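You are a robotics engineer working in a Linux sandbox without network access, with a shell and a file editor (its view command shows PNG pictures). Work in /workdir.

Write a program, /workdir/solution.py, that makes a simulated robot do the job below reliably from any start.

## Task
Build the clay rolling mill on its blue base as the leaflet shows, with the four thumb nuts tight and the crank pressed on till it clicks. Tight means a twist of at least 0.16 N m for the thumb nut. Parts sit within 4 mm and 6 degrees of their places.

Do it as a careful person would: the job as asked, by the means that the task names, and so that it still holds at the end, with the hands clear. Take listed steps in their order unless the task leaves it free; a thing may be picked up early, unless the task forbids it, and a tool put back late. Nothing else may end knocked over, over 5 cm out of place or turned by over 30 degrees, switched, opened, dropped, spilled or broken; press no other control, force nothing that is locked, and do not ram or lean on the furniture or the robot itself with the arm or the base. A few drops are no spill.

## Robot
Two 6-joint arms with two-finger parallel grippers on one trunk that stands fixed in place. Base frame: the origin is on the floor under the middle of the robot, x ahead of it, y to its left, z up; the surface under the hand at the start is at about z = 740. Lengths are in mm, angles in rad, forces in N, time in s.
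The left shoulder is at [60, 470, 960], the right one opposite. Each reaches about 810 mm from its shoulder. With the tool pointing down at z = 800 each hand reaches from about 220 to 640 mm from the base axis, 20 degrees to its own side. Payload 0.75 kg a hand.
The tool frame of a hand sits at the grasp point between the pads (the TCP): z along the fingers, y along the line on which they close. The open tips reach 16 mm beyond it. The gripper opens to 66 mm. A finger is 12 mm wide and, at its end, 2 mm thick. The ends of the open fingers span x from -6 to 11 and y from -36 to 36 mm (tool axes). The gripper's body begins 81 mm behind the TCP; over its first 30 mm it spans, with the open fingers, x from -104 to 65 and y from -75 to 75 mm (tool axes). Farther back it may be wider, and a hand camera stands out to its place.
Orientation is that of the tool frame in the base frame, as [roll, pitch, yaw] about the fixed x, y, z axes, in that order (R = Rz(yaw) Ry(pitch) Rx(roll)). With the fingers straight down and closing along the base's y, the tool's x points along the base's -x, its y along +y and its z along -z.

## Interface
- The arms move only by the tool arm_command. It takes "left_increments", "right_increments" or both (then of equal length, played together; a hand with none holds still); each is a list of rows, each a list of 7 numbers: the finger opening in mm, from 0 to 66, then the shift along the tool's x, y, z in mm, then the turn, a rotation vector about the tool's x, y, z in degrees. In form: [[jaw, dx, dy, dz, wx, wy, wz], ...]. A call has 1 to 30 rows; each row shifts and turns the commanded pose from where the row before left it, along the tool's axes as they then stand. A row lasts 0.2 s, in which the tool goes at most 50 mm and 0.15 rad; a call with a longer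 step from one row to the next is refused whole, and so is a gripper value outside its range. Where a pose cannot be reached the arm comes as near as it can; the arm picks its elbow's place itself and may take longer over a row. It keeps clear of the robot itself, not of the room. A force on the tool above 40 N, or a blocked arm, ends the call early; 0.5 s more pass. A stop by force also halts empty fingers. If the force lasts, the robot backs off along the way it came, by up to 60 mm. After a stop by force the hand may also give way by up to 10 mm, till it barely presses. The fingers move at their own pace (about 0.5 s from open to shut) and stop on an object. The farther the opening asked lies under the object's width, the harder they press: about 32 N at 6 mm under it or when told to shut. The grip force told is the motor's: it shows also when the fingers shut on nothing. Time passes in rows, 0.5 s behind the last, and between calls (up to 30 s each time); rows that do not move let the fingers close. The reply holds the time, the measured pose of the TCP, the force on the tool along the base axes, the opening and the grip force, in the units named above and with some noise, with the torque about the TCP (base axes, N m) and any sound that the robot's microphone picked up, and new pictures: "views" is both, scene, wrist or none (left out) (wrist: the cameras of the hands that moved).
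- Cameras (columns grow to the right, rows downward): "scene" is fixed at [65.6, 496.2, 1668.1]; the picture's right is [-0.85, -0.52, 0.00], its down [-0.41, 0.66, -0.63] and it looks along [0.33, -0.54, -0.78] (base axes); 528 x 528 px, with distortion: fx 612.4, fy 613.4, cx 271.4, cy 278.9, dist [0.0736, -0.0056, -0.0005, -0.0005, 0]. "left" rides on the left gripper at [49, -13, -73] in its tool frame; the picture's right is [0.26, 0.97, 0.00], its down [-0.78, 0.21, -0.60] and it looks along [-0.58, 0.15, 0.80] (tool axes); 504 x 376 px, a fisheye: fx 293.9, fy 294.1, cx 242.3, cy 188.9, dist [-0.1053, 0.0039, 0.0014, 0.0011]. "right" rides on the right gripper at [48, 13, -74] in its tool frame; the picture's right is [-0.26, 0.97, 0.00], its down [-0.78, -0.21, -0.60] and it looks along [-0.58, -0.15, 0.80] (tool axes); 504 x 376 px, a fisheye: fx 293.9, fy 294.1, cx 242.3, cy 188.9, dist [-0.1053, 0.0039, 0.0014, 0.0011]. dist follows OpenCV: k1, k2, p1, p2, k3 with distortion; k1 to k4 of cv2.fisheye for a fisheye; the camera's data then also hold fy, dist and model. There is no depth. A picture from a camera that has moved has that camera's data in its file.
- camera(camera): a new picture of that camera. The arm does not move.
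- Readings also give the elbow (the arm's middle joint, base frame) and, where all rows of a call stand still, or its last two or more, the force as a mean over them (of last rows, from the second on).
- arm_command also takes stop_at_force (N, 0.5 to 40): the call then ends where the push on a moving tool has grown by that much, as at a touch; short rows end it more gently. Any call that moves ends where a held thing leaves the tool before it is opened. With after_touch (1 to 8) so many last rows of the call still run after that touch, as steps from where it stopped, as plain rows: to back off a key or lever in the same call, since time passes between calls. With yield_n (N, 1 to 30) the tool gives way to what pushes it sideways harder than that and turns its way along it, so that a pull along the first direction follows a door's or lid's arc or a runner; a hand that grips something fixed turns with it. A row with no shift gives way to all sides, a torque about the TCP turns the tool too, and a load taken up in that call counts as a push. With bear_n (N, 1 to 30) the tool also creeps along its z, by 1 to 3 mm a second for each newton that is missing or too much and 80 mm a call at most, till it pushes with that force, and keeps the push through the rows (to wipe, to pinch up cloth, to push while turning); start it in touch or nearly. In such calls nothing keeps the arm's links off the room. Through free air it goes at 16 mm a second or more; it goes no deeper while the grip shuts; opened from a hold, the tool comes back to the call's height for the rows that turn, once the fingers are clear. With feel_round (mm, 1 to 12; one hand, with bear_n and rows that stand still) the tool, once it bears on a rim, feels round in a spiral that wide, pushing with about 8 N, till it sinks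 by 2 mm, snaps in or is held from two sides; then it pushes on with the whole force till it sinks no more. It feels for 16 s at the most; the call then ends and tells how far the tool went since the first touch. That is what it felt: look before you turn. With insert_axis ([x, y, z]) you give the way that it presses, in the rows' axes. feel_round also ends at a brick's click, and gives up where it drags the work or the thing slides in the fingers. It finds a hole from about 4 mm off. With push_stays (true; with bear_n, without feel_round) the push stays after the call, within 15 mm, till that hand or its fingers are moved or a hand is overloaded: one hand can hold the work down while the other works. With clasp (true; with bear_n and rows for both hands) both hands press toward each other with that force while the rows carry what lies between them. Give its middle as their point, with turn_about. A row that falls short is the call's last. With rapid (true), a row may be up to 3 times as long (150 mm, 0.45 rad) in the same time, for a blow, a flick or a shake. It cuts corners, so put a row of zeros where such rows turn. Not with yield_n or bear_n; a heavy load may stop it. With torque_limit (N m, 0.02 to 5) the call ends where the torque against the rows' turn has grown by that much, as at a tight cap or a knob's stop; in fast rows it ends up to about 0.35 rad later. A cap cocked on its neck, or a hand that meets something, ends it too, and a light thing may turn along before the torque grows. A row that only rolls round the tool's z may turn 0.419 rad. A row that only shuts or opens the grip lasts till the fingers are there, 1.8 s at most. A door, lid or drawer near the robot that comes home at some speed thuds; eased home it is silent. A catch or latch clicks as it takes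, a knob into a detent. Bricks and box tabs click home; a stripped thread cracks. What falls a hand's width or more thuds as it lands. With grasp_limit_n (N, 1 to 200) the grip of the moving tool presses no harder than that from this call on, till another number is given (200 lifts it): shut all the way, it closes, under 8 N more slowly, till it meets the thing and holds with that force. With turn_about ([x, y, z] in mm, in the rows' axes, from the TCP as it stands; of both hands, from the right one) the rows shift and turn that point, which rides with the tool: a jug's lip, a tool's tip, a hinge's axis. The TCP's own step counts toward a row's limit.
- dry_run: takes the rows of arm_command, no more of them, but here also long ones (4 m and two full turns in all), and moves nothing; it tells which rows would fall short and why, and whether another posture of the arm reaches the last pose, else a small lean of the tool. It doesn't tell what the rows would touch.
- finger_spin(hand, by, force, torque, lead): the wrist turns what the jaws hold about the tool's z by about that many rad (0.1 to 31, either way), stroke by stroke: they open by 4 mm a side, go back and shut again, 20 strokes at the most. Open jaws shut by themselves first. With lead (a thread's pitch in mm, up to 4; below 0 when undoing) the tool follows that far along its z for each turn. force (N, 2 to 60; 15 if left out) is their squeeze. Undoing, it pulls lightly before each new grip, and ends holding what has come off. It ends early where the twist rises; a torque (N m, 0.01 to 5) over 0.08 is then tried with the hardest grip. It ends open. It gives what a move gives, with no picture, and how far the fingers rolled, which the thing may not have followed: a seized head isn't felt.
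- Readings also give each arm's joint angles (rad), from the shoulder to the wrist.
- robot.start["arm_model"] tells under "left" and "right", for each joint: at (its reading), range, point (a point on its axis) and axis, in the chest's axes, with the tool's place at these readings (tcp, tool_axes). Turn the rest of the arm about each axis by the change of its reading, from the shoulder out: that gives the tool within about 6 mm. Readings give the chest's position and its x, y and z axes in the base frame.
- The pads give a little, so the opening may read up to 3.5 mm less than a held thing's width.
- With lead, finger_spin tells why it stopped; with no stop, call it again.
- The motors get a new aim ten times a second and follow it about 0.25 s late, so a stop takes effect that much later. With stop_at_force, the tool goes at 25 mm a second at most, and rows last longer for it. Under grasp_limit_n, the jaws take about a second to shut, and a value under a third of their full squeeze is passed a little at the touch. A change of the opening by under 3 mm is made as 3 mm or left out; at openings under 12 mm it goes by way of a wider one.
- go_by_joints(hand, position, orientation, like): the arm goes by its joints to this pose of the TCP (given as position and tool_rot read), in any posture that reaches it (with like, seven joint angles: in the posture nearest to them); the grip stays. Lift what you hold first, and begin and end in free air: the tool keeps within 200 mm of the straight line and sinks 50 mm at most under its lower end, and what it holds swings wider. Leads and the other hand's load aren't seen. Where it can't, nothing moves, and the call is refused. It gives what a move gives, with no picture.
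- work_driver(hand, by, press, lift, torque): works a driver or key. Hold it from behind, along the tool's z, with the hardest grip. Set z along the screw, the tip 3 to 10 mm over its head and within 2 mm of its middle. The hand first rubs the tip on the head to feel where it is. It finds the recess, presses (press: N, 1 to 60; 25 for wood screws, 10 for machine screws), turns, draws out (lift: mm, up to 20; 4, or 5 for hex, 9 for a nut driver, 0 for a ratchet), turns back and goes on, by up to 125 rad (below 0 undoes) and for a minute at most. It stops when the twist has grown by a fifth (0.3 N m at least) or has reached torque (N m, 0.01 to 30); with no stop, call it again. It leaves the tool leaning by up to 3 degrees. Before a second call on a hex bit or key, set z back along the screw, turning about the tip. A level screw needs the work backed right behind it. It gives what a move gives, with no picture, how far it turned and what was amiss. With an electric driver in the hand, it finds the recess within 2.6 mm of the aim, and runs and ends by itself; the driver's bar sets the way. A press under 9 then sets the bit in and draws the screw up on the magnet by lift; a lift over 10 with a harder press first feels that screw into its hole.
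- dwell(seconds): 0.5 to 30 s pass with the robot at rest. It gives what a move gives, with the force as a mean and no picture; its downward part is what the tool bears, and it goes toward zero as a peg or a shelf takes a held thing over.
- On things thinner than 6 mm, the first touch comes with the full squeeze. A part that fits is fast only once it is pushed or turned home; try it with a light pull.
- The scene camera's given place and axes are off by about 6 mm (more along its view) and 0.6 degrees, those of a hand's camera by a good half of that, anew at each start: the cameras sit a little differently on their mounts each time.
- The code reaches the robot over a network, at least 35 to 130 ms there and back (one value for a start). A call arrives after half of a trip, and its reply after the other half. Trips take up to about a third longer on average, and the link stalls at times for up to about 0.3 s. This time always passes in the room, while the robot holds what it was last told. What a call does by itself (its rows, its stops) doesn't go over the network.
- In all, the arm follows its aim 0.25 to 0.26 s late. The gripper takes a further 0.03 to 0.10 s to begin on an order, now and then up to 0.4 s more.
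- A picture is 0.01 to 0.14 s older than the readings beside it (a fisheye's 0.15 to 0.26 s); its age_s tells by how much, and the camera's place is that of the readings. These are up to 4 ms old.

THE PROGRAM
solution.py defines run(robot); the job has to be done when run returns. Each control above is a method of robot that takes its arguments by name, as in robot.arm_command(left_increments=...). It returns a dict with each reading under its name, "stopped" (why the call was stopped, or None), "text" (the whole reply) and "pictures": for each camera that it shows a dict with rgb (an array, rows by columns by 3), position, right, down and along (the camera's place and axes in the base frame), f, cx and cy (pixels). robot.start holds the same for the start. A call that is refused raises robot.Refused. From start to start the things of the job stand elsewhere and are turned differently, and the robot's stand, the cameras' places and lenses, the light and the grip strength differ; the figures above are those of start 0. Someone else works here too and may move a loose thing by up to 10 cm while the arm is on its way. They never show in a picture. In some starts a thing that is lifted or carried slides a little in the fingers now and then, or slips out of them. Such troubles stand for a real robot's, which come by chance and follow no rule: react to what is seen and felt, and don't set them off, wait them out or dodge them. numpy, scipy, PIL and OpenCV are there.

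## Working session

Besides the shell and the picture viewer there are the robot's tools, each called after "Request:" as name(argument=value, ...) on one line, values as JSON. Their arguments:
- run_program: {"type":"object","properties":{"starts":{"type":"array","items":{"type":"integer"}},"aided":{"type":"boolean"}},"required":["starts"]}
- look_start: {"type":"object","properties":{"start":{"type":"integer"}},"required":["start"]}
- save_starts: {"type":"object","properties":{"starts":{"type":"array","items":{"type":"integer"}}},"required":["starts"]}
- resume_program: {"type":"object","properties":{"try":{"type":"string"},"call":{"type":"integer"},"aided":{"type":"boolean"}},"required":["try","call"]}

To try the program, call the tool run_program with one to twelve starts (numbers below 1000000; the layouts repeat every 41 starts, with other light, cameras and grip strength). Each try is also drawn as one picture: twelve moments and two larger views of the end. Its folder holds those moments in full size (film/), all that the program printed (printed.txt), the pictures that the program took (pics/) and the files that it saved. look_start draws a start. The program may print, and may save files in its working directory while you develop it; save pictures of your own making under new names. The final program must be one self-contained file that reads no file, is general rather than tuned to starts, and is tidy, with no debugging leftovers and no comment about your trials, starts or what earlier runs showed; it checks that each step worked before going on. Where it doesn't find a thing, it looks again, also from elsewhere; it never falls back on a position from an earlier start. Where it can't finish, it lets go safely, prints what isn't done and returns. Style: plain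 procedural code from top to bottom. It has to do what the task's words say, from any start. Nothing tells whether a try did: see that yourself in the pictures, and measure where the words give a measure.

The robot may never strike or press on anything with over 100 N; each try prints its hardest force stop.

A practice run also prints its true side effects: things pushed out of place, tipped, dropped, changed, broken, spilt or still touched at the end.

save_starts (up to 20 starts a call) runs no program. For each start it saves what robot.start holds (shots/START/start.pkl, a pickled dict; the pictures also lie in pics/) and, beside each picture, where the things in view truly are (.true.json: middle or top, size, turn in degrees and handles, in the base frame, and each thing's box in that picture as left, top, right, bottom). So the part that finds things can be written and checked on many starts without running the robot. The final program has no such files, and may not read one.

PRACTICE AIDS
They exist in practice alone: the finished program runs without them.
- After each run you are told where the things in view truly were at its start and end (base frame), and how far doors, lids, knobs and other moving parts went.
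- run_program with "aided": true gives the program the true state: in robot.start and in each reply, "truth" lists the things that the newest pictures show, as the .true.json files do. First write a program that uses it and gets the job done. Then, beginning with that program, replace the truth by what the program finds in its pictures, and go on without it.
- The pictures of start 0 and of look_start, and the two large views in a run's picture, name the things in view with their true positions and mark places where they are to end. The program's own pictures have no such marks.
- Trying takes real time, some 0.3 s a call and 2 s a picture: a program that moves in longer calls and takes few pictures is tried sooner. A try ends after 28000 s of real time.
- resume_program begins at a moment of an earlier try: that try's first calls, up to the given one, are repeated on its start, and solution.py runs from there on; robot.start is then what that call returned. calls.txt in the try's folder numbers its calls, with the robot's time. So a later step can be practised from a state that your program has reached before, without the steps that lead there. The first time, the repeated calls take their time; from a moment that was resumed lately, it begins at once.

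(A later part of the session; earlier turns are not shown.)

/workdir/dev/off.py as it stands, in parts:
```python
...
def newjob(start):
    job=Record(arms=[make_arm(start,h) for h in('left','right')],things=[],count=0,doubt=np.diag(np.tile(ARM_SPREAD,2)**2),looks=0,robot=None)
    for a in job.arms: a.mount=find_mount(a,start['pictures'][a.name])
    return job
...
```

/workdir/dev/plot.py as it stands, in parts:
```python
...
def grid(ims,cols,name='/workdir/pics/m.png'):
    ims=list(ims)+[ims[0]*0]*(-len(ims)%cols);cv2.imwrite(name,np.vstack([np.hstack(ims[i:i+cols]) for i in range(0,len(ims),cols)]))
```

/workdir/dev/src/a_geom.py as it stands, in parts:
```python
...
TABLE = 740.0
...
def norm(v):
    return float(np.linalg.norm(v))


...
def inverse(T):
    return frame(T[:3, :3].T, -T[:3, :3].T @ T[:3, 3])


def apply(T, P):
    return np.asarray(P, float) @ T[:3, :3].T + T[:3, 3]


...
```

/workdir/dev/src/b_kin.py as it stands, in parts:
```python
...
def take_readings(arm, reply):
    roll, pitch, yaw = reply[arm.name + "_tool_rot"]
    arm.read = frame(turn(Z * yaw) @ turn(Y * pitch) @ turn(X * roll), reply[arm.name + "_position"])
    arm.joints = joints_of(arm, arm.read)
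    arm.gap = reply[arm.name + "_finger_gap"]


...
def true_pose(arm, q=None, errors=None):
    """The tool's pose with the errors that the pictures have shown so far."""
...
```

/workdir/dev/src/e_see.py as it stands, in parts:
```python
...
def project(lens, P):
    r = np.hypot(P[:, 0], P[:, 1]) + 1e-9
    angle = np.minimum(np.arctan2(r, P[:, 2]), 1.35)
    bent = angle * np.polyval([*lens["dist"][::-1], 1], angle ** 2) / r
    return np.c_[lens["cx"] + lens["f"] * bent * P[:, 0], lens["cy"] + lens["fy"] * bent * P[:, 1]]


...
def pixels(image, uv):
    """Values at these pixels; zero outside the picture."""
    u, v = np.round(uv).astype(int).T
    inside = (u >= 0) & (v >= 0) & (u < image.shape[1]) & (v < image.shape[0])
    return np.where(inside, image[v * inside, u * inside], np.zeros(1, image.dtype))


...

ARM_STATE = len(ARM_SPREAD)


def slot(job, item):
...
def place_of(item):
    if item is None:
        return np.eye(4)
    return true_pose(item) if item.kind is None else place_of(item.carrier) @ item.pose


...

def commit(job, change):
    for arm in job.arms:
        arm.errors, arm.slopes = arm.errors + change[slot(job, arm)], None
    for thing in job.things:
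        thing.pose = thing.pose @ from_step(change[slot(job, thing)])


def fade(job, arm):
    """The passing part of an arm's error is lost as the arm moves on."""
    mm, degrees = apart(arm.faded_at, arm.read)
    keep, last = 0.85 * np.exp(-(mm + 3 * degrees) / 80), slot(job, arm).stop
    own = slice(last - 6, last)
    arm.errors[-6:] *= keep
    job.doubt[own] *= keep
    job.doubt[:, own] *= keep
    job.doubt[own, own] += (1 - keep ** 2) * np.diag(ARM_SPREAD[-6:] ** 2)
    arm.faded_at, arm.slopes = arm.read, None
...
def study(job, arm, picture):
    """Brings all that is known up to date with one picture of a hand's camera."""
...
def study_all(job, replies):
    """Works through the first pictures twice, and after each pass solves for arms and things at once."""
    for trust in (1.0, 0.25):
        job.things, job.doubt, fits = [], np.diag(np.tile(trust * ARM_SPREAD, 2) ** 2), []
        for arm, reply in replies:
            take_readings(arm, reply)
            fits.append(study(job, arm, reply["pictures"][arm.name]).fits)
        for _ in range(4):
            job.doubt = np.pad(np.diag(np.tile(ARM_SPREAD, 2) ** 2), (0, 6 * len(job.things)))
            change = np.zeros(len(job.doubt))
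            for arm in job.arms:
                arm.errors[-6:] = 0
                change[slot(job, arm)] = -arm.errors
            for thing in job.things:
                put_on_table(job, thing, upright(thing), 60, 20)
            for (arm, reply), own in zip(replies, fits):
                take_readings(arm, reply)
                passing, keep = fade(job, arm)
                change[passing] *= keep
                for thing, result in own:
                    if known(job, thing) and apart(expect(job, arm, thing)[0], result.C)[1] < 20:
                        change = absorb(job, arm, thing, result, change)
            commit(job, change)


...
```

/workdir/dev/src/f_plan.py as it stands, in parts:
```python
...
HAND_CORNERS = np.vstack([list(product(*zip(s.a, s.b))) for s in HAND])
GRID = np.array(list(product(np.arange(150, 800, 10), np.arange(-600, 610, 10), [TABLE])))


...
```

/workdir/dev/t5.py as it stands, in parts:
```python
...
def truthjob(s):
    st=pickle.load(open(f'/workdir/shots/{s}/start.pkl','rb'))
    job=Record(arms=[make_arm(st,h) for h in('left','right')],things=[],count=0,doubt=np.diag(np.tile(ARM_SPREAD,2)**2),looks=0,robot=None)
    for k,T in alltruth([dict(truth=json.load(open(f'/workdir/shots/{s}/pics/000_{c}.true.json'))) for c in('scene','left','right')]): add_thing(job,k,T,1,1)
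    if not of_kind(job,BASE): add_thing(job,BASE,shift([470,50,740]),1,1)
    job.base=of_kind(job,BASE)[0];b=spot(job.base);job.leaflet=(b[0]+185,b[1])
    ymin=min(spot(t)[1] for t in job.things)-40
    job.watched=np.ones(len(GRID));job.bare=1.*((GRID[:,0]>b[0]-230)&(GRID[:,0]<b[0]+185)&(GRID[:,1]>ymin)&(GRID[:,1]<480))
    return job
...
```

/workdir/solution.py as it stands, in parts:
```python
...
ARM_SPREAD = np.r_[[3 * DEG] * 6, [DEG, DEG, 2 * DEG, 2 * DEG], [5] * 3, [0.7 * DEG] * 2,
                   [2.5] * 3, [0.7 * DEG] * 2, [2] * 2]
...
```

View /workdir/start0/pics/000_scene.png

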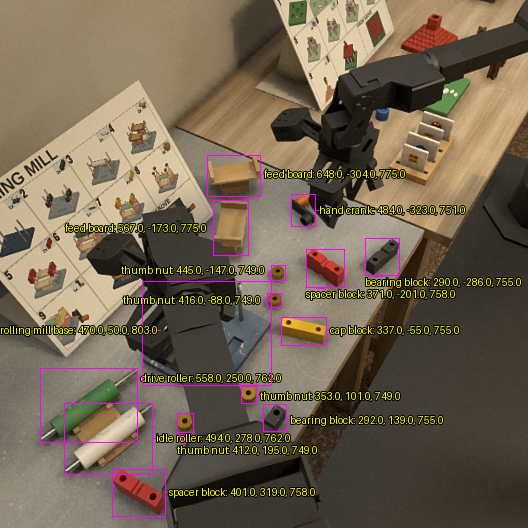

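```bash
cd /workdir; ls runs runs/014_* | head -60; cat dev/plot.py dev/mont.py dev/e6.py | head -120; python3 - <<'E'
import json
for c in('scene',):
    for t in json.load(open(f'/workdir/shots/0/pics/000_{c}.true.json'))['things'] if isinstance(json.load(open(f'/workdir/shots/0/pics/000_{c}.true.json')),dict) else json.load(open(f'/workdir/shots/0/pics/000_{c}.true.json')): print(t)
E
```

```text
runs:
002_start1
004_start4
005_start4
006_start4
007_start17
007_start4
007_start8
008_start4
009_start8
010_start20
011_start20
012_start20
013_start20
014_start1
014_start13
014_start2
014_start21
014_start3
014_start7

runs/014_start1:
calls.txt
film
film.png
log.pkl
out.txt
pics
printed.txt
solution.py

runs/014_start13:
calls.txt
film
film.png
log.pkl
out.txt
pics
printed.txt
solution.py

runs/014_start2:
calls.txt
film
film.png
log.pkl
out.txt
pics
printed.txt
solution.py

runs/014_start21:
calls.txt
film
film.png
log.pkl
out.txt
pics
printed.txt
solution.py
import numpy as np,cv2
def plot(series,w=420,h=330,title='',lim=None):
    im=np.full((h,w,3),255,np.uint8);P=np.vstack([np.c_[s[0],s[1]] for s in series]);lo=P.min(0);hi=P.max(0)+1e-9
    f=lambda p:(int(35+(p[0]-lo[0])/(hi[0]-lo[0])*(w-45)),int(h-20-(p[1]-lo[1])/(hi[1]-lo[1])*(h-40)))
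    for s,c in zip(series,[(200,0,0),(0,0,220),(0,150,0),(150,0,150),(0,140,200),(90,90,90)]*3):
        pts=[f(p) for p in np.c_[s[0],s[1]]]
        for a,b in zip(pts,pts[1:]):
            if len(s)<3: cv2.line(im,a,b,c,1)
        for a in pts: cv2.circle(im,a,2,c,-1)
    cv2.putText(im,f'{title} x {lo[0]:.2f}..{hi[0]:.2f} y {lo[1]:.2f}..{hi[1]:.2f}',(5,12),0,.4,(0,0,0));return im
def grid(ims,cols,name='/workdir/pics/m.png'):
    ims=list(ims)+[ims[0]*0]*(-len(ims)%cols);cv2.imwrite(name,np.vstack([np.hstack(ims[i:i+cols]) for i in range(0,len(ims),cols)]))
import cv2,numpy as np,sys
# usage: mont.py scale cols flip files...
sc=float(sys.argv[1]);cols=int(sys.argv[2]);flip=int(sys.argv[3])
ims=[]
for f in sys.argv[4:]:
    i=cv2.imread(f)
    if flip: i=i[::-1,::-1]
    i=cv2.resize(i,None,fx=sc,fy=sc,interpolation=cv2.INTER_CUBIC)
    cv2.putText(i,f.split('/')[-1][:-4],(5,18),0,0.6,(0,255,255),2)
    ims.append(i)
H=max(i.shape[0] for i in ims);W=max(i.shape[1] for i in ims)
ims=[cv2.copyMakeBorder(i,0,H-i.shape[0],0,W-i.shape[1],0) for i in ims]
while len(ims)%cols: ims.append(ims[0]*0)
cv2.imwrite('/workdir/pics/m.png',np.vstack([np.hstack(ims[i:i+cols]) for i in range(0,len(ims),cols)]))
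def run(robot):
    import sys;sys.stdout=open('out.txt','w')
    b=B(robot); go=b.go
    go('left',[300,380,1000],D)
    h='right';R=T(25,45)
    go(h,[400,-37,900],R,jaw=60)
    go(h,[410,-32,800],R)
    go(h,[447,-15,790],R,step=10)
    go(h,[447,-15,790],R,jaw=0)
    r=go(h,[295,40,790],R,step=5)
    r=go(h,b.r['right_position'],R,jaw=50,views='both')
    go(h,b.C[h][0]+[-30,-20,130],R)
    go(h,[300,-150,1000],D,views='both')
    sys.stdout.flush()
{'name': 'bearing block', 'centre': [292.0, 139.0, 755.0], 'size': [20.0, 78.0, 30.0], 'yaw': 178.0, 'tilt': 0, 'foot_top_z': [740.0, 770.0], 'box': [263, 404, 286, 431]}
{'name': 'bearing block', 'centre': [290.0, -286.0, 755.0], 'size': [20.0, 78.0, 30.0], 'yaw': 168.0, 'tilt': 0, 'foot_top_z': [740.0, 770.0], 'box': [365, 238, 399, 275]}
{'name': 'spacer block', 'centre': [401.0, 319.0, 758.0], 'size': [20.0, 78.0, 37.0], 'yaw': -88.0, 'tilt': 0, 'foot_top_z': [740.0, 777.0], 'box': [112, 469, 165, 516]}
{'name': 'spacer block', 'centre': [371.0, -201.0, 758.0], 'size': [20.0, 78.0, 37.0], 'yaw': 78.0, 'tilt': 0, 'foot_top_z': [740.0, 777.0], 'box': [306, 249, 344, 287]}
{'name': 'cap block', 'centre': [309.0, 289.0, 755.0], 'size': [20.0, 78.0, 30.0], 'yaw': 143.0, 'tilt': 0, 'foot_top_z': [740.0, 770.0]}
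{'name': 'cap block', 'centre': [337.0, -55.0, 755.0], 'size': [20.0, 78.0, 30.0], 'yaw': 106.0, 'tilt': 0, 'foot_top_z': [740.0, 770.0], 'box': [281, 317, 326, 345]}
{'name': 'idle roller', 'centre': [494.0, 278.0, 762.0], 'size': [32.0, 32.0, 156.0], 'yaw': 165.0, 'tilt': 90, 'foot_top_z': [745.0, 779.0], 'box': [64, 403, 152, 474]}
{'name': 'drive roller', 'centre': [558.0, 250.0, 762.0], 'size': [32.0, 32.0, 176.0], 'yaw': 164.0, 'tilt': 90, 'foot_top_z': [745.0, 779.0], 'box': [40, 368, 137, 442]}
{'name': 'feed board', 'centre': [567.0, -173.0, 775.0], 'size': [104.0, 52.0, 70.0], 'yaw': -64.0, 'tilt': 0, 'foot_top_z': [740.0, 810.0], 'box': [213, 200, 248, 255]}
{'name': 'feed board', 'centre': [648.0, -304.0, 775.0], 'size': [104.0, 52.0, 70.0], 'yaw': -137.0, 'tilt': 0, 'foot_top_z': [740.0, 810.0], 'box': [207, 155, 260, 196]}
{'name': 'thumb nut', 'centre': [416.0, -88.0, 749.0], 'size': [26.0, 26.0, 18.0], 'yaw': 15.0, 'tilt': 0, 'foot_top_z': [740.0, 758.0], 'box': [267, 293, 281, 307]}
{'name': 'thumb nut', 'centre': [353.0, 101.0, 749.0], 'size': [26.0, 26.0, 18.0], 'yaw': -135.0, 'tilt': 0, 'foot_top_z': [740.0, 758.0], 'box': [241, 386, 256, 403]}
{'name': 'thumb nut', 'centre': [412.0, 195.0, 749.0], 'size': [26.0, 26.0, 18.0], 'yaw': -102.0, 'tilt': 0, 'foot_top_z': [740.0, 758.0], 'box': [177, 413, 193, 432]}
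{'name': 'thumb nut', 'centre': [445.0, -147.0, 749.0], 'size': [26.0, 26.0, 18.0], 'yaw': 15.0, 'tilt': 0, 'foot_top_z': [740.0, 758.0], 'box': [271, 265, 285, 280]}
{'name': 'hand crank', 'centre': [484.0, -323.0, 751.0], 'size': [67.0, 22.0, 54.0], 'yaw': -16.0, 'tilt': 90, 'foot_top_z': [740.0, 762.0], 'box': [291, 194, 315, 226]}
{'name': 'rolling mill base', 'centre': [470.0, 50.0, 803.0], 'size': [180.0, 150.0, 126.0], 'yaw': -90.0, 'tilt': 0, 'foot_top_z': [740.0, 866.0], 'box': [142, 281, 271, 385]}
```

```bash
cd /workdir/dev
python3 - <<'E'
import re
s=open('src/e_see.py').read()
s=s.replace('''        job.things, job.doubt, fits = [], np.diag(np.tile(trust * ARM_SPREAD, 2) ** 2), []
        for arm, reply in replies:
            take_readings(arm, reply)
            fits.append(study(job, arm, reply["pictures"][arm.name]).fits)
''','''        job.things, job.doubt, views = [], np.diag(np.tile(trust * ARM_SPREAD, 2) ** 2), []
        for arm, reply in replies:
            take_readings(arm, reply)
            views.append(study(job, arm, reply["pictures"][arm.name]))
''')
s=s.replace('''            for (arm, reply), own in zip(replies, fits):''','''            for (arm, reply), view in zip(replies, views):''')
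s=s.replace('''                for thing, result in own:''','''                for thing, result in view.fits:''')
s=s.replace('''            commit(job, change)


def known''','''            commit(job, change)
    for (arm, reply), view in zip(replies, views):
        take_readings(arm, reply)
        map_table(job, arm, view)


def map_table(job, arm, view):
    """Counts for each place on the table how often it was in sight, and how often it was bare."""
    P = apply(inverse(true_pose(arm) @ arm.mount), GRID)
    uv = project(view.lens, P)
    watched = (P[:, 2] > 10) & (np.linalg.norm(P, axis=1) < 480) & pixels(view.free & ~view.known, uv)
    job.watched += watched
    job.bare += watched & pixels(view.colours["grey"], uv)


def known''')
s=s.replace('''ARM_STATE = len(ARM_SPREAD)
''','''ARM_STATE = len(ARM_SPREAD)
GRID = np.array(list(product(np.arange(150, 800, 10), np.arange(-600, 610, 10), [TABLE])))
''')
open('src/e_see.py','w').write(s)
s=open('src/f_plan.py').read()
s=s.replace('''GRID = np.array(list(product(np.arange(150, 800, 10), np.arange(-600, 610, 10), [TABLE])))
''','')
open('src/f_plan.py','w').write(s)
s=open('off.py').read()
s=s.replace("looks=0,robot=None)","looks=0,robot=None,watched=np.zeros(len(GRID)),bare=np.zeros(len(GRID)))")
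s+='''
def topview(job,sc=.55,extra=None,title=''):
    im=np.zeros((65,121,3),np.uint8);im[...]=(255*job.bare/np.maximum(job.watched,1)).reshape(65,121,1)*.7;im[(job.watched==0).reshape(65,121)]=(80,0,0)
    im=cv2.resize(im[::-1,::-1],None,fx=10*sc,fy=10*sc,interpolation=cv2.INTER_NEAREST)
    f=lambda P:np.c_[(605-P[:,1])*sc,(795-P[:,0])*sc]
    col=dict(blue=(200,90,0),green=(0,160,0),red=(0,0,220),orange=(0,120,255),yellow=(0,220,230),wood=(90,150,200),black=(30,30,30),white=(255,255,255))
    for t in sorted(job.things,key=lambda t:-t.kind.radius*(t.kind in(BASE,REST))):
        for s,r in zip(t.kind.solids,t.kind.rims): cv2.fillConvexPoly(im,cv2.convexHull(f(apply(place_of(t),r)).astype(np.int32)),col.get(s.colour,(90,60,120)))
    if extra is not None:
        for p in f(extra).astype(int): cv2.circle(im,tuple(p),1,(255,0,255),-1)
    cv2.putText(im,title,(5,15),0,.5,(0,255,255));return im
'''
open('off.py','w').write(s)
E
cat > t6.py <<'E'
from off import *
from plot import grid
ims=[]
for d in sorted(glob.glob('/workdir/runs/014_*')):
    log=pickle.load(open(d+'/log.pkl','rb'));job=newjob(log[0])
    study_all(job,[(job.arms['right' in r['pictures']],r) for r in log[1:]]);ims.append(topview(job,.5,title=d[-8:]))
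grid(ims,2)
E
time python3 t6.py; cat > t7.py <<'E'
from t5 import *
from plot import grid
ims=[topview(truthjob(s),.3,title=str(s)) for s in range(40)]
grid([i[20:-5,10:-10] for i in ims],5,'/workdir/pics/m2.png')
E
python3 t7.py
```

```text
real	2m0.592s
user	2m51.977s
sys	0m0.334s
```

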